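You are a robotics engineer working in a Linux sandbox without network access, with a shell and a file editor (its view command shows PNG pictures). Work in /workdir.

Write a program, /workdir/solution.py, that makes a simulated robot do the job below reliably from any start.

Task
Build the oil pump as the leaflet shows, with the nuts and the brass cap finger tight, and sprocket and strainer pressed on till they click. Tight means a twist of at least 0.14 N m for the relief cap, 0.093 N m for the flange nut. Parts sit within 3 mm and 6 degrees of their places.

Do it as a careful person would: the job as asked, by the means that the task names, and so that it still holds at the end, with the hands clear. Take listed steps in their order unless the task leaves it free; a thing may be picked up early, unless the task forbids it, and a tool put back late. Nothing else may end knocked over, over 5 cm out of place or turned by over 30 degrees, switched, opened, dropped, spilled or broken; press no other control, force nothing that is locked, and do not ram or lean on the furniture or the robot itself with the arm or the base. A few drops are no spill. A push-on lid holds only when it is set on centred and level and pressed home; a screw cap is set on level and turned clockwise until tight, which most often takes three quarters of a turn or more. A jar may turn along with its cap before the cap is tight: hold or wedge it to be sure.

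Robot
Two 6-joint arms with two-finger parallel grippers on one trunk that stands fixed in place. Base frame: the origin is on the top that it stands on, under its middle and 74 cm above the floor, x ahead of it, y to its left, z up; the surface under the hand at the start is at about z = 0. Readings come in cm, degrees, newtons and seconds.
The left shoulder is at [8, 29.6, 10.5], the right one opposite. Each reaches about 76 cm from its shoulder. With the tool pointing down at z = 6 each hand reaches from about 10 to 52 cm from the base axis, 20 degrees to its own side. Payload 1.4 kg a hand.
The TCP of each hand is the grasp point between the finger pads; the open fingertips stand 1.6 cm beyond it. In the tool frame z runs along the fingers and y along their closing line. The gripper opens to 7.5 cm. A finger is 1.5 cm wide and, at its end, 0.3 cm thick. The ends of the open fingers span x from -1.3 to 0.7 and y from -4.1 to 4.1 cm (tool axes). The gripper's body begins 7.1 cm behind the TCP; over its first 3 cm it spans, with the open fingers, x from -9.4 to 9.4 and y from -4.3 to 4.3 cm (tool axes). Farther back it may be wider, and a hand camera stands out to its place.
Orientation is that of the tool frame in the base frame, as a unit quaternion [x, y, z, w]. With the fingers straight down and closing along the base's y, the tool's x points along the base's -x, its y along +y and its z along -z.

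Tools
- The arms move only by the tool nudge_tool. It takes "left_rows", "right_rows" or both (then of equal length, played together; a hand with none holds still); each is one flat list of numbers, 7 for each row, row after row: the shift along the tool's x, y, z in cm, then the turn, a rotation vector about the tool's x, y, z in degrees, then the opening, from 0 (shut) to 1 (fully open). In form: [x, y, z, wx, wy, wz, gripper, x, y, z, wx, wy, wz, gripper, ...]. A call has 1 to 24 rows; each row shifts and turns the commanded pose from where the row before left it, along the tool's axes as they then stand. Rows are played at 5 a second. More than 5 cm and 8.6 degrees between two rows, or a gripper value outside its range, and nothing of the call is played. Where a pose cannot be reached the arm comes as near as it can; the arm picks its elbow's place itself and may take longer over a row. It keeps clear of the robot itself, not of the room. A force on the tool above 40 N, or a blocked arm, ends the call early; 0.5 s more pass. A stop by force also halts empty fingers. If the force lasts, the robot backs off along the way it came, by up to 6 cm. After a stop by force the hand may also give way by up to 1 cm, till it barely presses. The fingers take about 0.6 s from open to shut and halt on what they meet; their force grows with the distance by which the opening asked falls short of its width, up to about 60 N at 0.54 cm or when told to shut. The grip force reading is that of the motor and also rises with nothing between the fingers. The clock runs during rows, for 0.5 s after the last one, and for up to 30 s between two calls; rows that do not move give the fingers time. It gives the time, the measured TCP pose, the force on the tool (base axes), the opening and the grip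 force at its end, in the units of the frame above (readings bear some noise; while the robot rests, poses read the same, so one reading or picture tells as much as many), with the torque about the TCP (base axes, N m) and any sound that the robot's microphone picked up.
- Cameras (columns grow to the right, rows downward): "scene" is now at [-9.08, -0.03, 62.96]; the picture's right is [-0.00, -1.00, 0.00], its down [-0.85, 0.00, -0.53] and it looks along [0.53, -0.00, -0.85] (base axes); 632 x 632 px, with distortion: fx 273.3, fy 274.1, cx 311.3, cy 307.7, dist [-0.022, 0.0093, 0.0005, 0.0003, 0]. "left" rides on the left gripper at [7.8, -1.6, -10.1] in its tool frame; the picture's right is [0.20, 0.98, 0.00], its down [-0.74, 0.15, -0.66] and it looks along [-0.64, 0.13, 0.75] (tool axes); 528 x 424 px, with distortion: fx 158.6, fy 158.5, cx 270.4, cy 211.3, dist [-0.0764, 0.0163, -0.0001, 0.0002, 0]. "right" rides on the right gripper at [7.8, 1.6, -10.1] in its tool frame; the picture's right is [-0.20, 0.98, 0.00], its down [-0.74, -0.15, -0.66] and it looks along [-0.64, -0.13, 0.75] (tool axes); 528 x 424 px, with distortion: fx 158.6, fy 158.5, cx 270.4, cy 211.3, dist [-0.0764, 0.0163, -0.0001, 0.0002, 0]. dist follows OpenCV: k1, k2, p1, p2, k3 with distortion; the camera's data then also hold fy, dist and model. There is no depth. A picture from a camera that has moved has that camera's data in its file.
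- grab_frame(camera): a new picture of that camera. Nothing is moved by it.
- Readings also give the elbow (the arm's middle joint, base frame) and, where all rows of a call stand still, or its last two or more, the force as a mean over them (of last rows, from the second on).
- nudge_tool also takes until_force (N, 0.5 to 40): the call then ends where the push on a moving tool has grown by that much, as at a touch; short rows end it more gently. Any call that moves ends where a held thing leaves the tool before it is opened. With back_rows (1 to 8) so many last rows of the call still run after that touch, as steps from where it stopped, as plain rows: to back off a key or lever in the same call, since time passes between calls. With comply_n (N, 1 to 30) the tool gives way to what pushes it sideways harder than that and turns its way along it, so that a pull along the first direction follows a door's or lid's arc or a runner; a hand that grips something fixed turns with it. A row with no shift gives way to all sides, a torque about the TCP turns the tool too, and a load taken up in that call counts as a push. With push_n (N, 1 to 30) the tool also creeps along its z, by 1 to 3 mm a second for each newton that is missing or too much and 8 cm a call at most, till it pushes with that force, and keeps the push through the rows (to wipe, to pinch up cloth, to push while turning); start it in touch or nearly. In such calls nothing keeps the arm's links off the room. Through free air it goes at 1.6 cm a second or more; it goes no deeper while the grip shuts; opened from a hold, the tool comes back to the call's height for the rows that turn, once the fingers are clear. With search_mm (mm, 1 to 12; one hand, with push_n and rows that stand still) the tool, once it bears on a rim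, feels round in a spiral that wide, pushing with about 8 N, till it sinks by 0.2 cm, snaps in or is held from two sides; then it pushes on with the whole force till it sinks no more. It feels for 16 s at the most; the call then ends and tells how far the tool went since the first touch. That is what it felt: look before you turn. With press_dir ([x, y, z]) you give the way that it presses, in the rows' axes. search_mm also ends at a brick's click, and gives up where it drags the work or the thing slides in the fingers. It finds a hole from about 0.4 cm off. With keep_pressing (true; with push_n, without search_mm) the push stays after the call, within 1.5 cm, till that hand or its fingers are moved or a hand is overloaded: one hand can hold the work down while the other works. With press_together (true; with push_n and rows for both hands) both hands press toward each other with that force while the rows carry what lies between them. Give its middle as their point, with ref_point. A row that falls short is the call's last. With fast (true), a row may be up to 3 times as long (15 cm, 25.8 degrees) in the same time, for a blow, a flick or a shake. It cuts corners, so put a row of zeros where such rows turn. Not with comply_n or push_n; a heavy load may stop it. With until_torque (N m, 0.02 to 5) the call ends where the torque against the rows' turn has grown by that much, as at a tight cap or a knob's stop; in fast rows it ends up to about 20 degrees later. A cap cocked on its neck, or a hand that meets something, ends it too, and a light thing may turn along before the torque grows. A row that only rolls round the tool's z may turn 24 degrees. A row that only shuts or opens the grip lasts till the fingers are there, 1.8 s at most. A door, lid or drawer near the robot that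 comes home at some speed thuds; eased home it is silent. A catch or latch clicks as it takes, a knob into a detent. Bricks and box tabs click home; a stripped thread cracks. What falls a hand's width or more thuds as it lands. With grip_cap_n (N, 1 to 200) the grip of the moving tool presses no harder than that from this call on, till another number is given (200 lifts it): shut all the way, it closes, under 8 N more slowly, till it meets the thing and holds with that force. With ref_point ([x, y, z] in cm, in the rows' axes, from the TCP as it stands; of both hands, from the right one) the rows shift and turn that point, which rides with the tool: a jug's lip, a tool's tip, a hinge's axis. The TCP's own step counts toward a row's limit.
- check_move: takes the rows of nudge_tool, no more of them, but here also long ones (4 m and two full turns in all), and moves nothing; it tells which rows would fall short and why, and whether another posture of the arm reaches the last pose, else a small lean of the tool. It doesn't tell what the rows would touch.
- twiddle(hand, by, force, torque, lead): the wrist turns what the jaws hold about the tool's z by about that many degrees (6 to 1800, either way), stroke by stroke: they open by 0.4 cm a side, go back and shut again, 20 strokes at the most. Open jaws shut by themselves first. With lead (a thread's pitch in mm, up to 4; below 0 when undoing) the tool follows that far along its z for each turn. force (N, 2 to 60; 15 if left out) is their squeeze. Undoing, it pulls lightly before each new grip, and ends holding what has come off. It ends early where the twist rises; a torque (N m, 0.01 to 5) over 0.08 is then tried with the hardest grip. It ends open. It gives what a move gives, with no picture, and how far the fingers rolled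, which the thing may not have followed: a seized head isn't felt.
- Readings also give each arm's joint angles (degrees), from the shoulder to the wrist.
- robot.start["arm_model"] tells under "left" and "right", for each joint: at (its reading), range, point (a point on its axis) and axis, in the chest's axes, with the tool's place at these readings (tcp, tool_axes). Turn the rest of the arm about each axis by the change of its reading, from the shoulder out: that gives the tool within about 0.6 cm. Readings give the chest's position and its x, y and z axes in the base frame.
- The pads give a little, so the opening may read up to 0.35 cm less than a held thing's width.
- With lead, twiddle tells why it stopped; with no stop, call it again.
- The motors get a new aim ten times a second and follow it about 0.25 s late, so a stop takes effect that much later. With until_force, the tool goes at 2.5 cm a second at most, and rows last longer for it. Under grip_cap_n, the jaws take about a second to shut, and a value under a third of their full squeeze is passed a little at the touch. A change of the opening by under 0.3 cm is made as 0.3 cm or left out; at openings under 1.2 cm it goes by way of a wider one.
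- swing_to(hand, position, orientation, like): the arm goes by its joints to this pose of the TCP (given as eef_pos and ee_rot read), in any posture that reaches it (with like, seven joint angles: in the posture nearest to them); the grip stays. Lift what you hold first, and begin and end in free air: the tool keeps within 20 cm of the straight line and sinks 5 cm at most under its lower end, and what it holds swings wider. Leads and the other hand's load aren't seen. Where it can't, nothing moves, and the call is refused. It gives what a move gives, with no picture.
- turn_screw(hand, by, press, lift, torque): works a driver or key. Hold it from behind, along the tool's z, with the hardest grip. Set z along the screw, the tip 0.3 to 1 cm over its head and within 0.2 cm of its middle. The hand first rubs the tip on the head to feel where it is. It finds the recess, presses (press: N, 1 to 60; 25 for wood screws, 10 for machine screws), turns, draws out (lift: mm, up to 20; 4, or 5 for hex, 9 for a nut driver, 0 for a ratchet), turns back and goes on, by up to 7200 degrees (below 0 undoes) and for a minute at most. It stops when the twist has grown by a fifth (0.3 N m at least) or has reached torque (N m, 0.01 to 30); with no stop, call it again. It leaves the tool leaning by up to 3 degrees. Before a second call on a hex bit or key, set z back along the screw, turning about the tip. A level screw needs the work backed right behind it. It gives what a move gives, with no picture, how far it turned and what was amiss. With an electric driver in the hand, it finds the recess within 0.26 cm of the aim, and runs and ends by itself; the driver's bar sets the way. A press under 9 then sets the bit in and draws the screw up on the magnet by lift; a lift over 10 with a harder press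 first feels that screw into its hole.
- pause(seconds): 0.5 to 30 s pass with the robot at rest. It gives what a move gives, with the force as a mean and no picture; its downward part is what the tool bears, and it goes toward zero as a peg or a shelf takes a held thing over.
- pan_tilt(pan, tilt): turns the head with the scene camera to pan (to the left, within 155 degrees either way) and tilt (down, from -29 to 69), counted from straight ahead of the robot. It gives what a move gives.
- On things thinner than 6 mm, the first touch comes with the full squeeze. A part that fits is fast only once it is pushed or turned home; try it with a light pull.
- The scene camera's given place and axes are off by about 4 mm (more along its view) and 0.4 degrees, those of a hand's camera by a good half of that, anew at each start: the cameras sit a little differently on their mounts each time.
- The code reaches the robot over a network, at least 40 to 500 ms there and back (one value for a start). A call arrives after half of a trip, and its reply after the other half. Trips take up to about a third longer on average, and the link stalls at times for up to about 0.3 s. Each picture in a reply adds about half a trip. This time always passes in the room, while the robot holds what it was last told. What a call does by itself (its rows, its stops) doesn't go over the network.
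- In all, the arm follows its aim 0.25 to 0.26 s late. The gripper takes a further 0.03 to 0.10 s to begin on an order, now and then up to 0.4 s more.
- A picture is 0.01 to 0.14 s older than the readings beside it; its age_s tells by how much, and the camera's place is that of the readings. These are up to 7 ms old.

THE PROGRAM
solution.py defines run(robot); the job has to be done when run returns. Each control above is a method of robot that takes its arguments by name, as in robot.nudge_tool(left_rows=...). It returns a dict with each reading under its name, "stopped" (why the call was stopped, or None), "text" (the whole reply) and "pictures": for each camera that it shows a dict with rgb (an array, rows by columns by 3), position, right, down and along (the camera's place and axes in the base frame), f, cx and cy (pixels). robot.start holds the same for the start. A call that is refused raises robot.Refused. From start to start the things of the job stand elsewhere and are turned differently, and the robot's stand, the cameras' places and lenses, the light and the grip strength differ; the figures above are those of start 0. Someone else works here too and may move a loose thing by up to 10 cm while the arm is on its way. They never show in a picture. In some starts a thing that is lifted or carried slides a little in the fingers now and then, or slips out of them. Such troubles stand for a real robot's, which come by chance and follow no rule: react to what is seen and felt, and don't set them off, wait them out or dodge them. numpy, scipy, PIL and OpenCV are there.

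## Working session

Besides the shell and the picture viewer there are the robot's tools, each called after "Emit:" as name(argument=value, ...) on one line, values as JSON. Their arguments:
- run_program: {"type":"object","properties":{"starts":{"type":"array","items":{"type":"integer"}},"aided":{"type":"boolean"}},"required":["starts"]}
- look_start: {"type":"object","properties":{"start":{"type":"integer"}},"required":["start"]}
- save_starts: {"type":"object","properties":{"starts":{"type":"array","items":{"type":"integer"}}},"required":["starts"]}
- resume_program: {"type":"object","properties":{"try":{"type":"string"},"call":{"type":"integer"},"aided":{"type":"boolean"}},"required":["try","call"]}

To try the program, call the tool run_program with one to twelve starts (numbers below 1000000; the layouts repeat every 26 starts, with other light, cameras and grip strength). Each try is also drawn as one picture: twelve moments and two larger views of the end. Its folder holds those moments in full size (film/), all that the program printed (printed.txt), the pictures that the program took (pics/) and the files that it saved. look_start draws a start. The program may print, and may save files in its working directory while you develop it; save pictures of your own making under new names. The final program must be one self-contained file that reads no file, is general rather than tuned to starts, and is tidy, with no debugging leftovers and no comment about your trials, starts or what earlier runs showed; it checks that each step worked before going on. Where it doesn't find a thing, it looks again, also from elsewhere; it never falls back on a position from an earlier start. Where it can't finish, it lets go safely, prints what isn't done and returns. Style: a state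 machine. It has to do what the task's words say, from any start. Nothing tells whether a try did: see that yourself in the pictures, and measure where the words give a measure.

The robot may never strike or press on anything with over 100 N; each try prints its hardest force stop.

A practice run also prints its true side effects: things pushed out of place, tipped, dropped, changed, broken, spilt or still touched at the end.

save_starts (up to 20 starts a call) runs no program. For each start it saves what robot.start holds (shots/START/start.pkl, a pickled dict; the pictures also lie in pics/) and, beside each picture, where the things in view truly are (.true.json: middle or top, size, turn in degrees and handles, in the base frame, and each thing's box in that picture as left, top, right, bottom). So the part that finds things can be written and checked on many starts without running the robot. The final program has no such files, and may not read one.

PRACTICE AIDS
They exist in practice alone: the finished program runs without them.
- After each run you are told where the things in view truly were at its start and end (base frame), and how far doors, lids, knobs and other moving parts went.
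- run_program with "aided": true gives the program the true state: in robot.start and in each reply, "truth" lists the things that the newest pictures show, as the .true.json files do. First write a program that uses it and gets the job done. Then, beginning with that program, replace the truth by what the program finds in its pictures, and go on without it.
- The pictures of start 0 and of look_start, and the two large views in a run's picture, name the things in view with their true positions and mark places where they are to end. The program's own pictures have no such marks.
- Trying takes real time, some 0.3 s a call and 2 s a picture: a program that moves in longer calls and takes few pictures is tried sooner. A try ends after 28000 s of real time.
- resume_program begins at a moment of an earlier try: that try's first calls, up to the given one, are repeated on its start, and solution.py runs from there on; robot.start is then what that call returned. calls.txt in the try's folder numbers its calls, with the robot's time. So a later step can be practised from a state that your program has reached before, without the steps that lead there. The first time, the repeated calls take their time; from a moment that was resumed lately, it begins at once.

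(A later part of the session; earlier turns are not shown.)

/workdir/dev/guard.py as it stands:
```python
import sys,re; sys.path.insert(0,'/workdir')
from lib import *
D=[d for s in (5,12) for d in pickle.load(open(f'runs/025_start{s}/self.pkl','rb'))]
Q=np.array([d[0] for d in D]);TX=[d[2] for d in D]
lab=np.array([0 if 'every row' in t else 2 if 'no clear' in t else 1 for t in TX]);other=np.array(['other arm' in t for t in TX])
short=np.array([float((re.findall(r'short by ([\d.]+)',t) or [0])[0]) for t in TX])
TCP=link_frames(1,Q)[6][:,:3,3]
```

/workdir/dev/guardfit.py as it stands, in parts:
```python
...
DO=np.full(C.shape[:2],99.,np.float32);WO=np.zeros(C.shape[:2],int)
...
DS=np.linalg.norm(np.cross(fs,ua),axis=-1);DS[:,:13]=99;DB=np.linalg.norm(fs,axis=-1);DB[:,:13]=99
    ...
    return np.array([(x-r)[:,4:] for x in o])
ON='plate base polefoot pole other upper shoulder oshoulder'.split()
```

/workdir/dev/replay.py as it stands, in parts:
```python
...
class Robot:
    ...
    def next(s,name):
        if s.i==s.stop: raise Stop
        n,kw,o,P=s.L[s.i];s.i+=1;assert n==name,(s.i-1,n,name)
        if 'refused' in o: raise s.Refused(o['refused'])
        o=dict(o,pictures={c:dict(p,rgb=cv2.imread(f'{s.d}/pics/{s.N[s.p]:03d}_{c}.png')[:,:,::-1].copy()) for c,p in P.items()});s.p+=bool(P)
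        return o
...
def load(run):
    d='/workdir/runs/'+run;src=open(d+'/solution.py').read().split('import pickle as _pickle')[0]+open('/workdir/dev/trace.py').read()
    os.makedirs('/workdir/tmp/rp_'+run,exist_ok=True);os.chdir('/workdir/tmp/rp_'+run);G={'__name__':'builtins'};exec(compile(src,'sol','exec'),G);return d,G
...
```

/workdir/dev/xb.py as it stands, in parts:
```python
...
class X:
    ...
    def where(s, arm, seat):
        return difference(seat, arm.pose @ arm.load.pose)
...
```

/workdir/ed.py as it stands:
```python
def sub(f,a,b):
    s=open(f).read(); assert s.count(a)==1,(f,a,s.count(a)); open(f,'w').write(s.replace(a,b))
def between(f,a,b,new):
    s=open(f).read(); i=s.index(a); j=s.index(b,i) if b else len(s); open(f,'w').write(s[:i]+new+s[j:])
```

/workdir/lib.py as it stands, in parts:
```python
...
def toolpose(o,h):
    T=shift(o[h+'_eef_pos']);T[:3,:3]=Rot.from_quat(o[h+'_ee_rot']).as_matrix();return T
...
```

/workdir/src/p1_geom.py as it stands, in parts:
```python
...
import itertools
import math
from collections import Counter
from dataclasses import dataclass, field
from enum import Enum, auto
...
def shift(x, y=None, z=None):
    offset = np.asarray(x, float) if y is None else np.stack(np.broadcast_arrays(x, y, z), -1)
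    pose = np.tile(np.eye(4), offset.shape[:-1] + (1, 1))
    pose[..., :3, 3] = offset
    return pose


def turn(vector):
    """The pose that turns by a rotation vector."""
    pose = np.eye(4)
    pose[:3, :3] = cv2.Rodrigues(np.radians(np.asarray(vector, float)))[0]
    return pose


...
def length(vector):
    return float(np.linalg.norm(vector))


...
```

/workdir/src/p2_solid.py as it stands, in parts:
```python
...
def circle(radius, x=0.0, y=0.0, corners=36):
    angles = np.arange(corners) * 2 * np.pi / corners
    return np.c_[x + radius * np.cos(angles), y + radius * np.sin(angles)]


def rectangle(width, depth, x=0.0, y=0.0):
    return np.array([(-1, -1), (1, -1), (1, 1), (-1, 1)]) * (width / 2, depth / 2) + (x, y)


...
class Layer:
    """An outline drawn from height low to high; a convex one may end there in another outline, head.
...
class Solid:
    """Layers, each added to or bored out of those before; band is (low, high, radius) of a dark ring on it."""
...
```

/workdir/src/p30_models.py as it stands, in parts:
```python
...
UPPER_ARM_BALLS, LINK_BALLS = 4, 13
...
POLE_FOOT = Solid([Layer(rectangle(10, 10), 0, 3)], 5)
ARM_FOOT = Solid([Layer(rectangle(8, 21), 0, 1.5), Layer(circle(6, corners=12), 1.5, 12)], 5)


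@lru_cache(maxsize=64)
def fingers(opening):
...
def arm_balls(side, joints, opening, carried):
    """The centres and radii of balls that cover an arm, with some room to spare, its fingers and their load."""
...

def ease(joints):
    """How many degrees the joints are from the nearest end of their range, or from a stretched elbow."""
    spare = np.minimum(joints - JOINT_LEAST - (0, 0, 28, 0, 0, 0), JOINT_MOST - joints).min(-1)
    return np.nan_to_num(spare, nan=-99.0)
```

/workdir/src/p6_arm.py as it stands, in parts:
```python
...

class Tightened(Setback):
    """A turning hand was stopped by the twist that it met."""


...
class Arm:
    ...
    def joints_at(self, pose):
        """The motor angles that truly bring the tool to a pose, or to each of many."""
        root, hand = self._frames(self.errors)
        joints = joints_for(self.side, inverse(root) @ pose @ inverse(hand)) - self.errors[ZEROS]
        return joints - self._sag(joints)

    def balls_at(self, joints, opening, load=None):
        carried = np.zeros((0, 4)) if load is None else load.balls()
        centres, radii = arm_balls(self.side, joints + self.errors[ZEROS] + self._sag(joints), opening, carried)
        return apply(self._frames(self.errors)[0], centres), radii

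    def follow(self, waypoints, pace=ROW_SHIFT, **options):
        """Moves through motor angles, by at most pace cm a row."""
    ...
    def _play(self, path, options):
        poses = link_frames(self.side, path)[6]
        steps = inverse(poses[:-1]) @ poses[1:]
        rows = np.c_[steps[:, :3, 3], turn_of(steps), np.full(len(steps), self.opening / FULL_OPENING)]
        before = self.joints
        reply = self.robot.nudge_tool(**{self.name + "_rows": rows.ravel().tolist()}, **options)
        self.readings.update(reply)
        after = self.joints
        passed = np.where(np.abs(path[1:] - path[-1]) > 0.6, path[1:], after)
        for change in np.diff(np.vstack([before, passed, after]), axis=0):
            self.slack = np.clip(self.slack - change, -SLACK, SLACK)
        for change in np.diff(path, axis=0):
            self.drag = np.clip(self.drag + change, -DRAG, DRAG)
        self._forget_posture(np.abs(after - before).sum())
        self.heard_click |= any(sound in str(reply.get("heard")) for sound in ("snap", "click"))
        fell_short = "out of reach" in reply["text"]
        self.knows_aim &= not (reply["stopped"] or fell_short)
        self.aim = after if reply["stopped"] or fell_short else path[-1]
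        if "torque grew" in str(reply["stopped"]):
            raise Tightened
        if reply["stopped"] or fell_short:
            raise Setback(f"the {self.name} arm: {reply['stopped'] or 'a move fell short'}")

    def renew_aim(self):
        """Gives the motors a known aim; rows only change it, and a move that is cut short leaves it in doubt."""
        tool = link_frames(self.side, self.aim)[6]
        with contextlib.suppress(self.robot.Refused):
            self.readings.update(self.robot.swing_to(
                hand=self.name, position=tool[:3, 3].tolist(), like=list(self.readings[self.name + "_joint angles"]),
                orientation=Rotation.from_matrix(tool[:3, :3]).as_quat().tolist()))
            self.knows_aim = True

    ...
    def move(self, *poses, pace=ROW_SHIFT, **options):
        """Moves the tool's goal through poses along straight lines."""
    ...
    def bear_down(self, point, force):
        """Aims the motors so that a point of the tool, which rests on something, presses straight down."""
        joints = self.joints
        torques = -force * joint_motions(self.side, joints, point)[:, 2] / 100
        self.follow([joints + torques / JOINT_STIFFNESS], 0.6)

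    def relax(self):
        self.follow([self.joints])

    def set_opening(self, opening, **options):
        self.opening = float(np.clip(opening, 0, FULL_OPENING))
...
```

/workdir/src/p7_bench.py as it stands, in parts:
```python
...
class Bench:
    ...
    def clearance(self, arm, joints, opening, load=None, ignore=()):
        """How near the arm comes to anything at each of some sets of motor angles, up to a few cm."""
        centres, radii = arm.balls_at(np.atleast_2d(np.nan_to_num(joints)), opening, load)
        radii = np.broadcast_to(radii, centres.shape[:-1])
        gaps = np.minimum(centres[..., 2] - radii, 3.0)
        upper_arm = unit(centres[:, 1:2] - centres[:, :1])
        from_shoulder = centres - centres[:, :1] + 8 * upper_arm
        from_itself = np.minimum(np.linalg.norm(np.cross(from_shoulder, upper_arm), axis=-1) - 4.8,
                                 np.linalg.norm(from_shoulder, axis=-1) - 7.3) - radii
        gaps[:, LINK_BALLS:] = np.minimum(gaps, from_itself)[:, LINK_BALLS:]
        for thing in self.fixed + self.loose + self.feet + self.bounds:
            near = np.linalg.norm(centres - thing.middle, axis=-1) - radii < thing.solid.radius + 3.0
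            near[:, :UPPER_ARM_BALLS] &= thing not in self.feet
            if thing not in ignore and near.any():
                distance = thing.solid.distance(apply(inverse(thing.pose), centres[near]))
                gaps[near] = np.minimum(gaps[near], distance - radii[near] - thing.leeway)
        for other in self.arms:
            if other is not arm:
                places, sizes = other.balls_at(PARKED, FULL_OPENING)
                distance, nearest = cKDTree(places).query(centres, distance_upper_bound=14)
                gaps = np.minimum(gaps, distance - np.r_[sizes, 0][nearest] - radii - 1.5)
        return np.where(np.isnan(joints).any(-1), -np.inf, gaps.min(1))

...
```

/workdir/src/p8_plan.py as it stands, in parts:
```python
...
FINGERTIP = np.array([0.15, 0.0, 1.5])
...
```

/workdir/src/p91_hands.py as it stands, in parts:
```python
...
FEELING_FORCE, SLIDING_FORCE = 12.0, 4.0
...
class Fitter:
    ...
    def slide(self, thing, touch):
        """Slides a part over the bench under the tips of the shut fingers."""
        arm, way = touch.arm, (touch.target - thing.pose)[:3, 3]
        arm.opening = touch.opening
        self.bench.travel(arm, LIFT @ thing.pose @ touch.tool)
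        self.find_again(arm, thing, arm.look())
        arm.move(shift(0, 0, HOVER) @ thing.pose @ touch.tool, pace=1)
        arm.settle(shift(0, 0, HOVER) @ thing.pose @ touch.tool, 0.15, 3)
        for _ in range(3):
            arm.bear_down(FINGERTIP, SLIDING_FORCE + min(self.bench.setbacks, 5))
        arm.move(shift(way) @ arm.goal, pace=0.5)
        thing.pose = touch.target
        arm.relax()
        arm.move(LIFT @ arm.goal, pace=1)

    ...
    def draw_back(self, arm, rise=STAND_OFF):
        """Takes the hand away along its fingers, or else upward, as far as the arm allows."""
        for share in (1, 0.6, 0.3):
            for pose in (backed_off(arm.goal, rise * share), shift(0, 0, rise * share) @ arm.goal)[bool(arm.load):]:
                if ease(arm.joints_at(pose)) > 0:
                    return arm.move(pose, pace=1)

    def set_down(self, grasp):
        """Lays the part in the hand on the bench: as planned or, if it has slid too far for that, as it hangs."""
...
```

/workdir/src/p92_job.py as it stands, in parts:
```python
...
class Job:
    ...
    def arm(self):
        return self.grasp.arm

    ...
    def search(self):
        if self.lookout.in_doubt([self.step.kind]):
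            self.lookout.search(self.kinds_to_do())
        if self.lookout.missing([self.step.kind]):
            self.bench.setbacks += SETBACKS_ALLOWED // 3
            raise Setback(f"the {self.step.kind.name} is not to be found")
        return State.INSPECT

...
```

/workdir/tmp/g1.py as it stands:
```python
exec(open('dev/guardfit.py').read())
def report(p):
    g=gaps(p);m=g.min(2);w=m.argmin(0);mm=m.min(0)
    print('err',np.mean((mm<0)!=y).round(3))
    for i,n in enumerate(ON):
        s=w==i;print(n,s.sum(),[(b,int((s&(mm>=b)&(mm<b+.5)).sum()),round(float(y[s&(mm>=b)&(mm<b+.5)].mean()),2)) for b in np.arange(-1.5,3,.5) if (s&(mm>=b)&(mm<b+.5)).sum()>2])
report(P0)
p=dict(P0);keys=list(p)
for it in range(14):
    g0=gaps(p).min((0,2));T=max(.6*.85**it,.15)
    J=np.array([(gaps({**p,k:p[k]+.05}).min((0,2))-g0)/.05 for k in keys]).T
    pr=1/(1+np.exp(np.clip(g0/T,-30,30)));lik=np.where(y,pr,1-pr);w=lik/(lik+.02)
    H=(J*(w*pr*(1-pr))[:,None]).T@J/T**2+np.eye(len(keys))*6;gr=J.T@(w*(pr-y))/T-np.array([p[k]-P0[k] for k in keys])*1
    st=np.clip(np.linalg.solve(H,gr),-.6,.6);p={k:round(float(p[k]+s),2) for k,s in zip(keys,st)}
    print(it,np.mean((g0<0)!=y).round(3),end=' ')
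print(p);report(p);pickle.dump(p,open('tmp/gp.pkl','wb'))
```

```bash
cd /workdir && cat > tmp/g3.py <<'E'
exec(open('dev/guardfit.py').read())
def rod(P,c,h,r): return np.linalg.norm(np.maximum(np.abs(P-np.float32(c))-np.float32(h),0),axis=-1)-r
P0=dict(px=5.8,phy=7,ph=3,pr=5,bx=6,bh=10,br=6,fx=0,fh=3,fr=6,po=2.4,mo=.4,ms=3,mb=5.4,o=-.9)
def gaps(p):
    r=R+p['o']*(G<9)
    o=[rod(A,(p['px'],30,0),(0,p['phy'],p['ph']),p['pr']),rod(A,(p['bx'],30,0),(0,0,p['bh']),p['br']),rod(A,(p['fx'],0,0),(0,0,p['fh']),p['fr']),rod(A,(0,0,0),(0,0,70),p['po']),DO-p['mo'],DS-p['ms'],DB-p['mb']]
    return np.array([(x-r)[:,4:] for x in o])
ON='plate base polefoot pole other upper shoulder'.split()
exec(open('tmp/g1.py').read().split('\n',1)[1].replace('report(P0)','').replace('(b,int','(float(b),int'))
E
time python3 tmp/g3.py; cat dev/fake.py; python3 - <<'E'
import json,glob
for l in range(26):
    f=glob.glob(f'/workdir/shots/{l}/pics/*scene*.true.json')
    if not f: continue
    t=json.load(open(f[0]));t=t if isinstance(t,list) else t.get('things',t)
    print(l,[(x['name'][:10],[round(v) for v in x['centre'][:2]]) for x in t if 'centre' in x and x['centre'][0]<19])
E
```

```text
0 0.052 1 0.045 2 0.044 3 0.043 4 0.042 5 0.04 6 0.04 7 0.04 8 0.039 9 0.039 10 0.039 11 0.039 12 0.039 13 0.04 {'px': 5.71, 'phy': 6.76, 'ph': 2.92, 'pr': 5.0, 'bx': 7.04, 'bh': 10.73, 'br': 5.49, 'fx': -0.56, 'fh': 3.24, 'fr': 5.81, 'po': 2.33, 'mo': -0.31, 'ms': -0.78, 'mb': 5.1, 'o': -0.93}
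err 0.04
plate 3648 [(-1.5, 179, 0.98), (-1.0, 208, 0.88), (-0.5, 216, 0.73), (0.0, 196, 0.31), (0.5, 228, 0.05), (1.0, 206, 0.01), (1.5, 265, 0.0), (2.0, 223, 0.0), (2.5, 221, 0.0)]
base 1676 [(-1.5, 55, 0.96), (-1.0, 98, 0.91), (-0.5, 118, 0.72), (0.0, 102, 0.29), (0.5, 114, 0.06), (1.0, 117, 0.03), (1.5, 108, 0.01), (2.0, 108, 0.01), (2.5, 105, 0.0)]
polefoot 1901 [(-1.5, 61, 1.0), (-1.0, 61, 0.92), (-0.5, 71, 0.66), (0.0, 90, 0.3), (0.5, 92, 0.05), (1.0, 135, 0.01), (1.5, 126, 0.01), (2.0, 128, 0.01), (2.5, 119, 0.0)]
pole 1959 [(0.0, 28, 0.11), (0.5, 47, 0.02), (1.0, 191, 0.01), (1.5, 177, 0.0), (2.0, 178, 0.0), (2.5, 164, 0.0)]
other 301 [(-1.5, 8, 1.0), (-1.0, 8, 0.75), (-0.5, 18, 0.5), (0.0, 11, 0.73), (0.5, 17, 0.06), (1.0, 20, 0.0), (1.5, 23, 0.0), (2.0, 18, 0.0), (2.5, 24, 0.0)]
upper 9 [(0.5, 3, 0.0), (1.0, 3, 0.0)]
shoulder 1116 [(-1.5, 43, 1.0), (-1.0, 74, 0.88), (-0.5, 92, 0.72), (0.0, 72, 0.35), (0.5, 80, 0.16), (1.0, 78, 0.03), (1.5, 86, 0.01), (2.0, 78, 0.0), (2.5, 78, 0.0)]
"""Offline run of the state machine with an ideal robot and perfect sight: tests planning and routes."""
import sys,os; os.environ['OMP_NUM_THREADS']=os.environ['OPENBLAS_NUM_THREADS']='1'; sys.path.insert(0,'/workdir')
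import lib,time,traceback
from lib import *
KN={k.name:k for k in KINDS}
def layout(s):
    f=f'tmp/layout{s}.pkl'
    if not os.path.exists(f):
        V=views(survey_run(s));v=View(V[10][1]);o=V[10][2]
        for h in SIDE:
            a=Arm(None,o,h); v.leave_out(*a.balls_at(a.joints,7.5))
        B=find_body(v);L=find_leaflet(v,B);tr=[]
        for t in all_truth(survey_run(s)):
            if t['name'] in KN and sum(u['name']==t['name'] for u in tr)<(3 if 'nut' in t['name'] else 1): tr.append(t)
        pickle.dump((B,L,tr),open(f,'wb'))
    return pickle.load(open(f,'rb'))
def true_thing(t,rng):
    k=KN[t['name']]; tilt=t['tilt'] if t['tilt']>5 else 0
    T=turn_z(t['yaw'] if not tilt else rng.uniform(0,360))@turn_y(tilt)@turn_z(k.period/2*(tilt>0))@shift(-k.solid.middle)
    return Thing(k.solid,shift(*t['centre'][:2],-apply(T,k.solid.corners)[:,2].min())@T,k)
class Robot:
    class Refused(Exception): pass
    def __init__(s,n): s.start=pickle.load(open(f'shots/{n}/start.pkl','rb'))
ROWS=[0];SLIDE=Fitter.slide
def play(a,path,options): a.aim=path[-1]; a.q=path[-1]; ROWS[0]+=len(path)+2
Arm._play=play
j0=Arm.joints.fget
Arm.joints=property(lambda a: a.q if hasattr(a,'q') else j0(a))
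Arm.width=property(lambda a: a.opening if a.opening else getattr(a,'w',0))
def one(arg):
    s,seed,mod=arg; rng=np.random.default_rng(seed*100+s); B,L,tr=layout(s); out=[]; lib.print=lambda *a: out.append(' '.join(map(str,a)))
    job=Job(Robot(s)); b=job.bench; t0=time.time(); ROWS[0]=0
    for a in b.arms: a.errors[:11]+=rng.normal(size=11)*ERROR_SPREAD[:11]*(seed>0)
    def ready(j):
        for a in b.arms: a.aim=a.q=PARKED
        b.body=Thing(BODY,B); b.fixed+=[b.body,Thing(LEAFLET,L,leeway=.7),*(Thing(r,B@p,leeway=.2) for r,p in RACKS)]; b.bounds.append(Thing(BACK_WALL,B))
        for t in tr:
            for i in range(200):
                u=dict(t)
                if mod: u['centre']=np.array(t['centre'])+rng.normal(size=3)*5
                if mod==2 and t['name'].split()[-1] in ('gear','piston','spring','cap') and rng.random()<.4: u['tilt']=rng.choice([x for x in KN[t['name']].tilts if 0<x<180])
                th=true_thing(u,rng)
                if b.room_at(th.balls()[:,:3]).min()>(1 if mod else 0) and b.in_workplace(th.middle) and (not mod or (min(length(th.middle-arm_root(x)) for x in (1,-1))<62 and apply(inverse(L),th.middle)[1]<5)): break
            b.loose.append(th)
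        for a in b.arms:
            eyes=[]
            while len(eyes)<3 and job.lookout.face(b.body.middle,[a],eyes): eyes.append((a.pose@a.mount)[:3,3])
            d=[round(length(e-b.body.middle)) for e in eyes]
            if len(d)<3 or max(d)>25: out.append(f'{a.name} body views {d}')
        for th in list(b.loose): insp_(job.lookout,th.middle,b.arms)
        job.to_do=[st for i,st in enumerate(STEPS) if sum(x.kind is st.kind for x in STEPS[:i+1])<=sum(t.kind is st.kind for t in b.loose) and not (st.kind is SHORT and not any(t.kind is LONG for t in b.loose))]
        return State.SEARCH
    def insp_(l,place,arms,kinds=()):
        arm=l.face(place,arms)
        if not arm: out.append(f'no view {place.round()}'); return None,[]
        l.face(place,[arm],[(arm.pose@arm.mount)[:3,3]])
        return arm,[t for t in b.loose if length(t.middle-place)<2]
    def take(f,t,g):
        a=g.arm;a.opening=g.opening;b.travel(a,backed_off(t.pose@g.tool));a.move(t.pose@g.tool);a.w=g.width;a.opening=0
        if g.merit<-3 or 180-tilt_of(g.tool)>t.kind.lean or g.target[2,3]<.1 or length(g.target[:2,3]-B[:2,3])>8: out.append(f"{t.kind.name.split()[-2 if 'gear' in t.kind.name else -1]} {t.middle[:2].round()} tilt {tilt_of(t.pose):.0f} {a.name[0]} m{g.merit:.1f} L{180-tilt_of(g.tool):.0f} {f'RELAY{tilt_of(g.target):.0f}' if length(g.target[:2,3]-B[:2,3])>8 else ''}")
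        t.pose=inverse(g.tool);b.loose.remove(t);a.load=t;a.move(shift(0,0,2)@a.goal)
    def set_in(f,a,st,seat):
        b.travel(a,shift(0,0,st.clear+.8-st.home)@seat@inverse(a.load.pose));a.move(shift(0,0,st.rest-st.home)@seat@inverse(a.load.pose));a.move(shift(0,0,st.rest-st.home)@seat@st.stations[1]@inverse(a.load.pose));a.heard_click=True
    def screw(f,st,t,seat):
        g,lo,hi=choose_turning(b,t,seat);a=g.arm;a.opening=g.opening;lean=180-tilt_of(g.tool)
        if hi-lo<130 or lean>16: out.append(f'screw span {hi-lo} lean {lean:.0f}')
        b.travel(a,shift(0,0,3)@seat@turn_z(hi-5)@g.tool);a.move(*(seat@turn_z(np.linspace(hi-5,lo+5,12))@g.tool));t.pose=seat;f.let_go(a,t,g.opening-.6);return g
    Job.get_ready=ready;Lookout.inspect=insp_;Lookout.search=lambda *a:None;Fitter.take=take;Fitter.set_in=set_in;Fitter.screw=screw
    Fitter.see_seated=lambda f,a,t,*x: Fit(x[0] if x else t.pose,1,100,None);Fitter.look_at_load=lambda *a:None;Arm.look=lambda a:None;Fitter.lower=lambda f,a,p,*x:a.move(p@inverse(a.load.pose))
    Arm.bear_down=lambda a,*x: None;Arm.settle=lambda *a,**k:None
    def slide(f,t,g): out.append(f'SLIDE {t.kind.name} {t.middle[:2].round()} by {(g.target-t.pose)[:2,3].round()} q{g.arm.joints_at(t.pose@g.tool).round()}');SLIDE(f,t,g)
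    Fitter.slide=slide
    rec=Job.recover
    def recover(j):
        ts=[t for t in b.loose if j.to_do and t.kind is j.step.kind]
        if ts: out[-1]+=f' {ts[0].middle[:2].round()} tilt {tilt_of(ts[0].pose):.0f} room {b.room_at(ts[0].balls()[:,:3],ts[0]).min():.1f}'
        for a in b.arms: a.load=None;a.aim=a.q=PARKED
        if j.to_do and j.to_do.pop(0).kind is LONG: b.fixed.append(Thing(LONG_GEAR,B@shift(-1.6,0,1.2),LONG))
        b.setbacks=0
        return State.SEARCH if j.to_do else State.DONE
    Job.recover=recover
    try: job.run()
    except Exception: out.append(traceback.format_exc())
    Job.recover=rec
    return f'{s}/{seed} B{B[:2,3].round()} n{len(tr)} {time.time()-t0:.0f}s {ROWS[0]//5}s: '+' | '.join(o for o in out if o!='The pump is built.').replace('Setback in ','!').replace('to be gripped where it was seen','')
if __name__=='__main__':
    from multiprocessing import Pool
    seed,mod=int(sys.argv[1]),int(sys.argv[2]); ss=[int(x) for x in sys.argv[3:]] or range(26)
    for r in Pool(2).imap(one,[(s,seed,mod) for s in ss]): print(r,flush=True)
0 [('long shaft', [15, 24]), ('short shaf', [13, 7])]
1 []
2 [('flange nut', [11, -12])]
3 [('relief pis', [17, 7]), ('flange nut', [3, -17]), ('drive spro', [13, 20])]
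4 [('relief cap', [18, 10])]
5 [('pump cover', [17, -4])]
6 []
7 [('flange nut', [16, -5])]
8 []
9 [('flange nut', [16, -17])]
10 []
11 [('pump cover', [8, 53]), ('flange nut', [7, 14]), ('oil strain', [6, 76])]
12 [('flange nut', [15, 2])]
13 [('pump cover', [11, 50]), ('relief pis', [5, 16]), ('relief spr', [16, 14]), ('flange nut', [18, 29]), ('oil strain', [9, 64])]
14 [('pump cover', [18, 50]), ('oil strain', [14, 21])]
15 [('oil strain', [9, 56])]
16 []
17 [('pump cover', [19, 9])]
18 [('relief pis', [17, 28])]
19 []
20 []
21 [('flange nut', [15, 11]), ('drive spro', [19, 74]), ('oil strain', [15, 24])]
22 [('flange nut', [14, -14]), ('flange nut', [15, 3])]
23 [('flange nut', [18, -34])]
24 [('long shaft', [12, 17])]
25 [('flange nut', [1, -13])]
real	0m42.947s
user	0m38.723s
sys	0m4.379s
```

```bash
cd /workdir && sed -e "s/r=R+p\['o'\]\*(G<9)/r=R*(1+p['o']\/3)/" tmp/g3.py > tmp/g4.py && python3 tmp/g4.py; W=220 ./tr 024_start89 0 2000 | grep -n -i -B3 -A12 "short " | grep -v "short shaft" | head -90
```

```text
0 0.057 1 0.047 2 0.045 3 0.044 4 0.042 5 0.041 6 0.04 7 0.039 8 0.039 9 0.039 10 0.039 11 0.039 12 0.039 13 0.039 {'px': 5.75, 'phy': 6.79, 'ph': 2.83, 'pr': 5.04, 'bx': 7.39, 'bh': 10.83, 'br': 5.17, 'fx': -0.62, 'fh': 2.82, 'fr': 6.0, 'po': 2.2, 'mo': 0.46, 'ms': -0.97, 'mb': 5.3, 'o': -1.21}
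err 0.039
plate 3774 [(-1.5, 173, 0.97), (-1.0, 203, 0.89), (-0.5, 214, 0.71), (0.0, 194, 0.31), (0.5, 208, 0.08), (1.0, 206, 0.01), (1.5, 288, 0.0), (2.0, 232, 0.0), (2.5, 232, 0.0)]
base 1505 [(-1.5, 49, 0.96), (-1.0, 89, 0.92), (-0.5, 105, 0.69), (0.0, 91, 0.34), (0.5, 108, 0.07), (1.0, 104, 0.0), (1.5, 98, 0.01), (2.0, 93, 0.0), (2.5, 99, 0.0)]
polefoot 2057 [(-1.5, 60, 0.98), (-1.0, 61, 0.93), (-0.5, 74, 0.69), (0.0, 93, 0.25), (0.5, 91, 0.08), (1.0, 123, 0.02), (1.5, 139, 0.01), (2.0, 139, 0.01), (2.5, 141, 0.0)]
pole 1604 [(0.0, 18, 0.17), (0.5, 55, 0.0), (1.0, 70, 0.01), (1.5, 109, 0.0), (2.0, 142, 0.0), (2.5, 145, 0.0)]
other 411 [(-1.5, 15, 0.8), (-1.0, 13, 0.77), (-0.5, 20, 0.7), (0.0, 19, 0.32), (0.5, 27, 0.04), (1.0, 25, 0.0), (1.5, 23, 0.0), (2.0, 30, 0.0), (2.5, 25, 0.0)]
upper 9 [(1.0, 4, 0.0)]
shoulder 1250 [(-1.5, 66, 0.98), (-1.0, 97, 0.97), (-0.5, 77, 0.65), (0.0, 94, 0.29), (0.5, 90, 0.08), (1.0, 93, 0.03), (1.5, 94, 0.02), (2.0, 76, 0.0), (2.5, 86, 0.0)]
3-28 bearings True [.83] [-.12,.18,-0,.41,.02,-.09]
4-33 bearings True [.18,.76,.76,.76,.76] [.42,-.42,.13,-1.91,-.6,3.13]
5-37 body [24.26,39.78] -90.14 [[.1,.2,-.2,-2.5,.5,-2.3,-1.3,-.2,-.2,-.1,-1],[0,-.2,-.1,.7,-1.2,3.5,.4,.2,-.3,-0,-.9]]
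6:44 inspect [26,51] left [(short ,[26.57,50.88,2.4],0,.61)]
7-50 inspect [36,54] left [(sprocket,[37.42,55.23,.72],0,.48)]
8-54 inspect [38,41] left [(long ,[38.64,41.59,3.69],0,.63)]
9-58 inspect [38,35] left [(nut,[39.04,34.65,.52],0,.54)]
10-62 inspect [34,24] left [(cap,[33.82,24.24,1.43],0,.64)]
11-64 bearings False [.43,.43,.43,.43,.43] [0,0,0,0,0,0]
12-66 inspect [42,23] left [(nut,[42.81,22.67,.53],0,.59)]
13-72 bearings False [.84] [0,0,0,0,0,0]
14-74 inspect [24,16] left [(spring,[24.16,16.34,1.3],0,.73),(piston,[20.47,17.58,2.1],0,.46)]
15-78 bearings False [0,0] [0,0,0,0,0,0]
16-78 inspect [7,14] left [(nut,[7.37,13.75,.53],0,.54)]
17-84 inspect [10,53] left [(cover,[7.93,52.61,1.05],0,.69)]
18-92 inspect [6,77] left [(strainer,[6.66,76.34,1.65],76,.59)]
--
32-141 == LET_GO long 
33-144 == CHECK long 
34-145 seated [.56,.49,.56,.49] (231,1.14,[0,.02,-.06,-.13,-.09,-.11]) (T,[24,41.6,4.9],169,0)
35:149 inspect [27,51] left [(short ,[26.55,50.87,2.41],0,.54)]
36-149 grasp left lean 7.5 w 1.4 3.2 merit 2.92 q [-44,8,111,53,90,-18] [-23,-12,128,57,90,-12] to [24.25,38.18,1.2]
37:149 == TAKE short 
38-157 took [.59,.59,.59,.59,.57] 1.3 slip [-.03,0,.05]
39:157 == SET_IN short 
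40-159 inhand [.55,.55,.55,.53,.53,.52,.52,.27,.39,.34,.35] 1.3 [.04,.02,-0,-.07,-.04,.7]
41-170 inhand [.57,.57,.57,.54,.53,.52,.55,.36,.28,.39,.34] 1.3 [0,-0,-.01,.04,-.07,-.29]
42-182 lowered [-.04,-.02,.32] -> [.07,.02,-2.39,-.11,-.41,.47] [-.3,.5,14.1,-.02]
43-183 inhand [.56,.55,.55,.5,.49,.46,.48,.43,.32,.36,.4] 1.3 [.02,-.01,-0,-.01,-.04,.38]
44-183 height 1.1 1.01 (T,[24,38.4,3.6],-150,0)
45:183 == LET_GO short 
46:186 == CHECK short 
47-187 seated [.59,.59,.59,.59] (183,1.12,[-.01,.02,-.08,-.1,-.11,.42]) (T,[24,38.4,3.6],-150,0)
48-191 inspect [8,53] left [(cover,[7.85,52.65,1.08],0,.66)]
49-191 grasp left lean 0 w 2.35 4.15 merit 1.26 q [-84,1,125,52,92,-18] [-38,-8,124,65,92,49] to [24.26,39.78,4.8]
50-191 == TAKE cover
51-193 !!  the cover is no longer where it was seen [take:1893,find_again:1868]
52-200 inspect [8,53] left [(cover,[5.96,62.11,1.12],0,.71)]
53-200 grasp left lean 0 w 2.35 4.15 merit 1.71 q [-88,20,102,57,92,-21] [-38,-8,124,65,92,49] to [24.26,39.78,4.8]
54-200 == TAKE cover
55-209 took [.61,.62,.62,.62,.49] 2.34 slip [.05,-0,-.04]
56-209 == SET_IN cover
57-211 inhand [.57,.57,.57,.57,.57,.57,.57,.38,.33,.32,.25] 2.34 [.07,-0,.03,-.06,-.25,-.1]
58-219 inhand [.55,.56,.55,.55,.55,.55,.43,.32,.28,.34,.43] 2.34 [-.04,0,.05,-.02,.03,-.07]
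--
405-1189 bear 8 3.21 [-.7,.8,8.8,-.03]
406-1190 bear 11 2.89 [.8,.8,10.9,.02]
407-1191 bear 11 2.85 [-.4,-.8,12.1,.05]
408:1192 SHORT left row 3 (row 3: the arm would meet the robots body; short by .5 cm and 1 degrees) [-24,-35.1,0,144.6,23.6,95.5,.6]
409:1192 !!  the left arm: a move fell short [push:1971,bear_down:1283,follow:1219,_play:1242]
410-1192 == LET_GO strainer
411:1195 SHORT left row 1 (row 1: the arm would meet the robots body; short by .9 cm and 0 degrees) [-24.2,-34.1,0,146.5,26.5,95,.3]
412:1195 !!  the left arm: a move fell short [let_go:1992,draw_back:1999,_mv:2416,move:1266,follow:1219,_play:1242]
413:1198 SHORT left row 1 (row 1: the arm would meet the robots body; short by .9 cm and 0 degrees) [-24.1,-34.1,0,146.5,26.8,95,.3]
414:1198 !!  the left arm: a move fell short [draw_back:1999,_mv:2416,move:1266,follow:1219,_play:1242]
415:1201 SHORT left row 1 (row 1: the arm would meet the robots body; short by .9 cm and 0 degrees) [-24,-33.4,0,146.3,27.2,95.3,.5]
416:1201 !!  the left arm: a move fell short [draw_back:1999,_mv:2416,move:1266,follow:1219,_play:1242]
417:1204 SHORT left row 1 (row 1: the arm would meet the robots body; short by .9 cm and 0 degrees) [-24,-33.4,0,146.3,27.2,95.3,.5]
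418:1204 !!  the left arm: a move fell short [draw_back:1999,_mv:2416,move:1266,follow:1219,_play:1242]
419:1207 SHORT left row 1 (row 1: the arm would meet the robots body; short by .8 cm and 0 degrees) [-24,-33.4,0,146.3,27.2,95.3,.5]
420:1207 !!  the left arm: a move fell short [draw_back:1999,_mv:2416,move:1266,follow:1219,_play:1242]
421:1210 SHORT left row 1 (row 1: the arm would meet the robots body; short by .9 cm and 0 degrees) [-24,-33.4,0,146.3,27.2,95.3,.5]
422:1210 !!  the left arm: a move fell short [draw_back:1999,_mv:2416,move:1266,follow:1219,_play:1242]
423:1213 SHORT left row 1 (row 1: the arm would meet the robots body; short by .9 cm and 0 degrees) [-24,-33.4,0,146.3,27.2,95.3,.5]
424:1213 !!  the left arm: a move fell short [draw_back:1999,_mv:2416,move:1266,follow:1219,_play:1242]
425:1216 SHORT left row 1 (row 1: the arm would meet the robots body; short by .9 cm and 0 degrees) [-24,-33.4,0,146.3,27.2,95.3,.5]
426:1216 !!  the left arm: a move fell short [draw_back:1999,_mv:2416,move:1266,follow:1219,_play:1242]
427:1219 SHORT left row 1 (row 1: the arm would meet the robots body; short by .8 cm and 0 degrees) [-24,-33.4,0,146.3,27.2,95.3,.5]
428:1219 !!  the left arm: a move fell short [draw_back:1999,_mv:2416,move:1266,follow:1219,_play:1242]
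429:1222 SHORT left row 1 (row 1: the arm would meet the robots body; short by .9 cm and 0 degrees) [-24,-33.4,0,146.3,27.2,95.3,.5]
430:1222 !!  the left arm: a move fell short [draw_back:1999,_mv:2416,move:1266,follow:1219,_play:1242]
431:1225 SHORT left row 1 (row 1: the arm would meet the robots body; short by .8 cm and 0 degrees) [-24,-33.4,0,146.3,27.2,95.3,.5]
432:1225 !!  the left arm: a move fell short [draw_back:1999,_mv:2416,move:1266,follow:1219,_play:1242]
433:1228 SHORT left row 1 (row 1: the arm would meet the robots body; short by .8 cm and 0 degrees) [-24,-33.4,0,146.3,27.2,95.3,.5]
434:1228 !!  the left arm: a move fell short [draw_back:1999,_mv:2416,move:1266,follow:1219,_play:1242]
435:1231 SHORT left row 1 (row 1: the arm would meet the robots body; short by .9 cm and 0 degrees) [-24,-33.4,0,146.3,27.2,95.3,.5]
436:1231 !!  the left arm: a move fell short [draw_back:1999,_mv:2416,move:1266,follow:1219,_play:1242]
437:1234 SHORT left row 1 (row 1: the arm would meet the robots body; short by .9 cm and 0 degrees) [-24,-33.4,0,146.3,27.2,95.3,.5]
438:1234 !!  the left arm: a move fell short [draw_back:1999,_mv:2416,move:1266,follow:1219,_play:1242]
439:1237 SHORT left row 1 (row 1: the arm would meet the robots body; short by .8 cm and 0 degrees) [-24,-33.4,0,146.3,27.2,95.3,.5]
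440:1237 !!  the left arm: a move fell short [draw_back:1999,_mv:2416,move:1266,follow:1219,_play:1242]
441:1240 SHORT left row 1 (row 1: the arm would meet the robots body; short by .9 cm and 0 degrees) [-24,-33.4,0,146.3,27.2,95.4,.5]
442:1240 !!  the left arm: a move fell short [draw_back:1999,_mv:2416,move:1266,follow:1219,_play:1242]
443:1243 SHORT left row 1 (row 1: the arm would meet the robots body; short by .8 cm and 0 degrees) [-24,-33.4,0,146.3,27.2,95.4,.5]
444:1243 !!  the left arm: a move fell short [draw_back:1999,_mv:2416,move:1266,follow:1219,_play:1242]
445-1243 END 2431.62 397.07
```

```bash
cd /workdir && python3 - <<'E'
from lib import *
np.set_printoptions(suppress=True,precision=1,linewidth=200)
n=0
for r in ('024_start78','024_start81','024_start91','024_start92','024_start89'):
    L=pickle.load(open(f'runs/{r}/log.pkl','rb'));m=0
    for i,(name,kw,o,_) in enumerate(L):
        ks=[k for k in o if 'out of reach' in k]
        if ks and m<4:
            m+=1;h=ks[0].split()[0];rows=np.reshape(kw[h+'_rows'],(-1,7));prev=next(L[j][2] for j in range(i-1,0,-1) if h+'_eef_pos' in L[j][2])
            T=toolpose(prev,h);d=[]
            for x in rows:
                T=T@shift(x[:3])@turn(x[3:6]);d.append(length(T[:3,3]-o[h+'_eef_pos']))
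            print(r,i,ks,o[ks[0]][:230],len(rows),np.array(d),'dt',round(o['t']-prev['t'],1))
E
```

```text
024_start78 98 ['right hand out of reach, approached as far as the arm can'] row 5 (row 5: the arm would meet the other arm; short by 0.4 cm and 0.0 degrees) 5 [10.1  6.6  4.   1.7  0.7] dt 10.3
024_start78 107 ['right hand out of reach, approached as far as the arm can'] row 3 (row 3: the arm would meet the other arm; short by 0.6 cm and 0.0 degrees) 3 [2.7 2.8 0.8] dt 8.9
024_start78 116 ['right hand out of reach, approached as far as the arm can'] row 8 (row 8: the arm would meet the other arm; short by 0.4 cm and 0.0 degrees) 8 [5.  4.4 3.9 3.5 3.2 3.1 3.  0.7] dt 9.4
024_start78 125 ['right hand out of reach, approached as far as the arm can'] row 9 (row 9: the arm would meet the other arm; short by 1.2 cm and 0.0 degrees) 9 [4.9 4.3 4.  3.8 3.9 4.1 4.5 1.5 1.3] dt 12.7
024_start81 489 ['right hand out of reach, approached as far as the arm can'] row 13 (row 13: the arm would meet the robot's body; short by 1.8 cm and 2.0 degrees) 13 [ 9.7 13.  12.1 11.2 10.4  9.7  9.   8.3  7.7  7.2  4.2  1.2  1.9] dt 7.1
024_start81 500 ['left hand out of reach, approached as far as the arm can'] row 6 (row 6: the arm would meet the robot's body; short by 1.8 cm and 3.0 degrees) 6 [8.6 7.2 5.6 3.9 0.9 2.2] dt 5.7
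024_start81 510 ['right hand out of reach, approached as far as the arm can'] row 5 (row 5: the arm would meet the robot's body; short by 2.0 cm and 0.0 degrees) 5 [3.5 2.6 1.9 1.7 1.9] dt 5.2
024_start81 519 ['right hand out of reach, approached as far as the arm can'] row 11 (row 11: the arm would meet the robot's body; short by 1.5 cm and 2.0 degrees) 11 [10.1 13.4 12.4 11.4 10.4  9.5  8.6  7.8  4.8  1.8  1.3] dt 5.9
024_start91 515 ['right hand out of reach, approached as far as the arm can'] row 2 (row 2: the arm would meet the other arm; short by 0.3 cm and 0.0 degrees) 2 [0.3 1.1] dt 2.3
024_start91 528 ['right hand out of reach, approached as far as the arm can'] row 9 (row 9: the arm would meet the robot's body; short by 0.6 cm and 1.0 degrees) 13 [0.4 0.9 1.5 2.1 2.7 3.3 3.9 4.4 5.  5.6 6.2 6.8 7.3] dt 2.6
024_start91 555 ['right hand out of reach, approached as far as the arm can'] row 8 (row 8: the arm would meet the robot's body; short by 0.4 cm and 1.0 degrees) 15 [0.3 0.9 1.5 2.1 2.7 3.2 3.8 4.4 5.  5.6 6.2 6.7 7.3 7.9 8.5] dt 2.4
024_start91 582 ['right hand out of reach, approached as far as the arm can'] row 11 (row 11: the arm would meet the robot's body; short by 0.4 cm and 1.0 degrees) 15 [0.3 0.9 1.5 2.1 2.7 3.2 3.8 4.4 5.  5.6 6.2 6.8 7.3 7.9 8.5] dt 3.0
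024_start92 1200 ['right hand out of reach, approached as far as the arm can'] row 1 (row 1: the arm would meet the other arm; short by 0.3 cm and 1.0 degrees) 1 [0.5] dt 1.0
024_start92 1214 ['right hand out of reach, approached as far as the arm can'] row 1 (row 1: the arm would meet the other arm; short by 0.5 cm and 0.0 degrees) 1 [0.5] dt 0.9
024_start92 1228 ['right hand out of reach, approached as far as the arm can'] row 1 (row 1: the arm would meet the other arm; short by 0.4 cm and 0.0 degrees) 1 [0.4] dt 0.8
024_start89 1192 ['left hand out of reach, approached as far as the arm can'] row 3 (row 3: the arm would meet the robot's body; short by 0.5 cm and 1.0 degrees) 4 [0.4 0.8 1.3 1.8] dt 1.3
024_start89 1195 ['left hand out of reach, approached as far as the arm can'] row 1 (row 1: the arm would meet the robot's body; short by 0.9 cm and 0.0 degrees) 4 [0.9 1.7 2.6 3.5] dt 0.9
024_start89 1198 ['left hand out of reach, approached as far as the arm can'] row 1 (row 1: the arm would meet the robot's body; short by 0.9 cm and 0.0 degrees) 4 [0.9 1.7 2.6 3.5] dt 0.9
024_start89 1201 ['left hand out of reach, approached as far as the arm can'] row 1 (row 1: the arm would meet the robot's body; short by 0.9 cm and 0.0 degrees) 4 [0.9 1.7 2.6 3.5] dt 0.9
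```

```bash
cd /workdir && cp -r src bak/src_1240 && python3 - <<'E'
from ed import *
sub('src/p1_geom.py','import math\n','import math\nimport re\n')
sub('src/p30_models.py','''ARM_FOOT = Solid([Layer(rectangle(8, 21), 0, 1.5), Layer(circle(6, corners=12), 1.5, 12)], 5)
''','''ARM_FOOT = Solid([Layer(rectangle(8, 21), 0, 1.5), Layer(circle(6, corners=12), 1.5, 12)], 5)
# The robot keeps its hands from these boxes on either side: the middle of each, half its size and the distance.
GUARDED = (((5.75, 30, 0), (0, 6.8, 2.8), 5.7), ((7.4, 30, 0), (0, 0, 10.8), 5.9), ((-0.6, 0, 0), (0, 0, 2.8), 6.7))
''')
sub('src/p30_models.py','''def ease(joints):''','''def guard_gap(side, joints, opening):
    """How far a hand is from where the robot would stop it, which goes by the motors' angles."""
    centres, radii = arm_balls(side, joints, opening, np.zeros((0, 4)))
    centres[..., 1] = np.abs(centres[..., 1])
    gaps = np.min([np.linalg.norm(np.maximum(np.abs(centres - middle) - half, 0), axis=-1) - distance
                   for middle, half, distance in GUARDED], 0)
    return (gaps - 0.6 * radii)[..., LINK_BALLS:].min(-1)


def ease(joints):''')
sub('src/p7_bench.py','''        return np.where(np.isnan(joints).any(-1), -np.inf, gaps.min(1))''','''        by_trunk = centres[:, LINK_BALLS:, 0].min(1) < 20
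        gaps[by_trunk, 0] = guard_gap(arm.side, postures[by_trunk], opening)
        return np.where(np.isnan(joints).any(-1), -np.inf, gaps.min(1))''')
sub('src/p7_bench.py','''        centres, radii = arm.balls_at(np.atleast_2d(np.nan_to_num(joints)), opening, load)
''','''        postures = np.atleast_2d(np.nan_to_num(joints))
        centres, radii = arm.balls_at(postures, opening, load)
''')
sub('src/p6_arm.py','''class Tightened(Setback):''','''class FellShort(Setback):
    """The robot ended a move early, to keep clear of itself."""


class Tightened(Setback):''')
between('src/p6_arm.py','''        fell_short = "out of reach" in reply["text"]''','''    def renew_aim''','''        self.aim = path[-1]
        if reply["stopped"] or "out of reach" in reply["text"]:
            self.aim, self.knows_aim = after, False
            short = re.search(r"row (\\d+):[^)]*short by ([\\d.]+) cm", reply["text"])
            if reply["stopped"]:
                raise (Tightened if "torque grew" in reply["stopped"] else Setback)(reply["stopped"])
            if short:
                row = int(short[1])
                share = min(float(short[2]) / (length(rows[row - 1, :3]) + 0.01), 1)
                self.aim = path[row] + share * (path[row - 1] - path[row])
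            raise FellShort(f"a move of the {self.name} arm fell short")

''')
E
sed -n '/^def between/,$p' ed.py; sed -n '/def _play/,/def _forget/p' src/p6_arm.py; grep -n "ARM_FOOT\|feet" src/p*.py | cut -c1-170
```

```text
def between(f,a,b,new):
    s=open(f).read(); i=s.index(a); j=s.index(b,i) if b else len(s); open(f,'w').write(s[:i]+new+s[j:])
    def _play(self, path, options):
        poses = link_frames(self.side, path)[6]
        steps = inverse(poses[:-1]) @ poses[1:]
        rows = np.c_[steps[:, :3, 3], turn_of(steps), np.full(len(steps), self.opening / FULL_OPENING)]
        before = self.joints
        reply = self.robot.nudge_tool(**{self.name + "_rows": rows.ravel().tolist()}, **options)
        self.readings.update(reply)
        after = self.joints
        passed = np.where(np.abs(path[1:] - path[-1]) > 0.6, path[1:], after)
        for change in np.diff(np.vstack([before, passed, after]), axis=0):
            self.slack = np.clip(self.slack - change, -SLACK, SLACK)
        for change in np.diff(path, axis=0):
            self.drag = np.clip(self.drag + change, -DRAG, DRAG)
        self._forget_posture(np.abs(after - before).sum())
        self.heard_click |= any(sound in str(reply.get("heard")) for sound in ("snap", "click"))
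        self.aim = path[-1]
        if reply["stopped"] or "out of reach" in reply["text"]:
            self.aim, self.knows_aim = after, False
            short = re.search(r"row (\d+):[^)]*short by ([\d.]+) cm", reply["text"])
            if reply["stopped"]:
                raise (Tightened if "torque grew" in reply["stopped"] else Setback)(reply["stopped"])
            if short:
                row = int(short[1])
                share = min(float(short[2]) / (length(rows[row - 1, :3]) + 0.01), 1)
                self.aim = path[row] + share * (path[row - 1] - path[row])
            raise FellShort(f"a move of the {self.name} arm fell short")

    def renew_aim(self):
        """Gives the motors a known aim; rows only change it, and a move that is cut short leaves it in doubt."""
        tool = link_frames(self.side, self.aim)[6]
        with contextlib.suppress(self.robot.Refused):
            self.readings.update(self.robot.swing_to(
                hand=self.name, position=tool[:3, 3].tolist(), like=list(self.readings[self.name + "_joint angles"]),
                orientation=Rotation.from_matrix(tool[:3, :3]).as_quat().tolist()))
            self.knows_aim = True

    def _forget_posture(self, travel):
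src/p30_models.py:97:ARM_FOOT = Solid([Layer(rectangle(8, 21), 0, 1.5), Layer(circle(6, corners=12), 1.5, 12)], 5)
src/p5_find.py:70:    feet = view.on_level([pixel], heights[:, None] + middle[2]) - middle[2] * UP
src/p5_find.py:71:    sunk = np.any([solid.contains(apply(inverse(place), feet + 0.05 * UP)) for solid, place in shapes], 0)
src/p5_find.py:72:    borne = np.any([solid.contains(apply(inverse(place), feet - 0.06 * UP)) for solid, place in shapes], 0)
src/p5_find.py:73:    return shift(feet[(heights == 0) | (borne & ~sunk)] - middle * (1, 1, 0))
src/p7_bench.py:13:        self.feet = [Thing(ARM_FOOT, shift(arm_root(arm.side) * (1, 1, 0)), leeway=0.5) for arm in arms]
src/p7_bench.py:28:                       for thing in self.fixed + self.loose + self.feet if thing not in but], 0)
src/p7_bench.py:41:        for thing in self.fixed + self.loose + self.feet + self.bounds:
src/p7_bench.py:43:            near[:, :UPPER_ARM_BALLS] &= thing not in self.feet
src/p8_plan.py:220:    screens = [thing for thing in bench.fixed + bench.loose + bench.feet if 4 < length(thing.middle - point) < 35]
src/p90_lookout.py:66:        return [thing.shape for thing in self.bench.fixed + self.bench.feet]
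```

```bash
cd /workdir && python3 - <<'E'
from ed import *
sub('src/p7_bench.py','''        by_trunk = centres[:, LINK_BALLS:, 0].min(1) < 20
        gaps[by_trunk, 0] = guard_gap(arm.side, postures[by_trunk], opening)
        return np.where(np.isnan(joints).any(-1), -np.inf, gaps.min(1))''','''        least, by_trunk = gaps.min(1), centres[:, LINK_BALLS:, 0].min(1) < 20
        least[by_trunk] = np.minimum(least[by_trunk], guard_gap(arm.side, postures[by_trunk], opening))
        return np.where(np.isnan(joints).any(-1), -np.inf, least)''')
sub('src/p6_arm.py','''    def relax(self):
        self.follow([self.joints])
''','''    def relax(self):
        with contextlib.suppress(FellShort):
            self.follow([self.joints])
''')
sub('src/p91_hands.py','''                if ease(arm.joints_at(pose)) > 0:
                    return arm.move(pose, pace=1)
''','''                if ease(arm.joints_at(pose)) > 0:
                    with contextlib.suppress(FellShort):
                        return arm.move(pose, pace=1)
''')
sub('src/p91_hands.py','''        for _ in range(3):
            arm.bear_down(FINGERTIP, SLIDING_FORCE + min(self.bench.setbacks, 5))
''','''        with contextlib.suppress(FellShort):
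            for _ in range(3):
                arm.bear_down(FINGERTIP, SLIDING_FORCE + min(self.bench.setbacks, 5))
''')
E
sed -i 's/^Arm._play=play/Arm._play=play;Arm.renew_aim=lambda a:None;Fitter.find_again=lambda *a:None/' dev/fake.py; time timeout 570 python3 dev/fake.py 1 0 | cut -c1-400
```

```text
0/1 B[38. -5.] n11 18s 391s: cover [38. 17.] tilt 0 l m2.9 L0 RELAY0 | piston [ 70. -11.] tilt 0 r m1.5 L52 RELAY0
1/1 B[48. 15.] n11 17s 335s: strainer [60. 10.] tilt 76 l m-3.0 L105 RELAY76
2/1 B[42.  7.] n11 15s 358s: strainer [56. 43.] tilt 76 l m2.2 L22 RELAY76
3/1 B[34. -1.] n11 16s 380s: nut [  3. -17.] tilt 0 r m-2.9 L15 RELAY0
4/1 B[38. 34.] n11 15s 332s: right body views [23, 20, 30]
5/1 B[39.  5.] n11 16s 332s: screw span 120 lean 15
6/1 B[40. -5.] n11 19s 352s: strainer [52. -2.] tilt 76 l m-3.2 L82 RELAY76
7/1 B[ 39. -15.] n11 17s 360s: cover [51. 28.] tilt 0 l m3.2 L8 RELAY0
8/1 B[39.  5.] n11 19s 355s: strainer [41. 42.] tilt 76 l m1.9 L22 RELAY76
9/1 B[39. -6.] n11 16s 329s: 
10/1 B[39. -5.] n11 19s 348s: shaft [36. 22.] tilt 90 r m-2.7 L60 RELAY0
11/1 B[25. 41.] n11 21s 336s: right body views [40, 30, 40] | strainer [ 6. 76.] tilt 76 l m-3.1 L45 
12/1 B[38.  5.] n11 19s 359s: strainer [21. -1.] tilt 76 l m0.8 L30 RELAY76
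13/1 B[29. 40.] n11 22s 411s: right body views [30, 40, 30] | shaft [15. 38.] tilt 0 l m-1.4 L8 RELAY0 | nut [18. 29.] tilt 0 r m-5.4 L30 RELAY0
14/1 B[34. 35.] n11 20s 376s: right body views [23, 30, 30] | strainer [14. 21.] tilt 76 r m-7.5 L98 RELAY76
15/1 B[38. 35.] n11 16s 334s: right body views [23, 23, 30]
16/1 B[39. -6.] n11 16s 331s: 
17/1 B[38.  5.] n11 17s 355s: cover [19.  9.] tilt 0 l m1.8 L0 RELAY0
18/1 B[39. 39.] n11 37s 396s: right body views [30, 30, 30] | shaft [36. 60.] tilt 90 l m-3.9 L45 RELAY0 | cover [53. 58.] tilt 0 l m-0.4 L38 RELAY0 | !INSPECT: there is no flange nut  [41. 19.] tilt 0 room -0.1 | piston [17. 28.] tilt 0 r m1.4 L52 RELAY0 | strainer [26. 39.] tilt 76 l m-0.7 L68 RELAY76
19/1 B[40. 41.] n11 21s 397s: right body views [30, 40, 30] | SLIDE drive sprocket [59. 73.] by [-5. -5.] q[-34.  63.  51.  19.  95. -87.] | sprocket [54. 68.] tilt 0 l m0.4 L45 RELAY0 | strainer [26. 56.] tilt 76 l m-0.2 L45 RELAY76
20/1 B[39.  5.] n11 17s 331s: 
21/1 B[35. 35.] n11 17s 352s: right body views [23, 20, 30]
22/1 B[41. 15.] n11 17s 351s: strainer [60. 12.] tilt 76 l m-4.2 L120 RELAY76
23/1 B[ 38. -15.] n11 18s 392s: cover [27. 32.] tilt 0 l m2.6 L0 RELAY0 | strainer [ 24. -22.] tilt 76 l m-2.0 L67 RELAY76
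24/1 B[ 45. -11.] n11 19s 370s: nut [ 65. -33.] tilt 0 r m0.3 L38 RELAY0 | screw span 125 lean 22 | nut [ 67. -40.] tilt 0 r m1.0 L45 RELAY0 | piston [ 67. -19.] tilt 0 r m2.4 L45 RELAY0 | screw span 115 lean 15
25/1 B[38.  5.] n11 20s 425s: SLIDE pump cover [72.  8.] by [-7.  0.] q[17. 60. 51. 24. 86. 87.] | cover [66.  8.] tilt 0 l m0.4 L45 RELAY0 | nut [  1. -13.] tilt 0 r m-5.7 L30  | strainer [46. -3.] tilt 84 l m-2.5 L98 RELAY76
real	4m9.079s
user	8m1.736s
sys	0m0.343s
```

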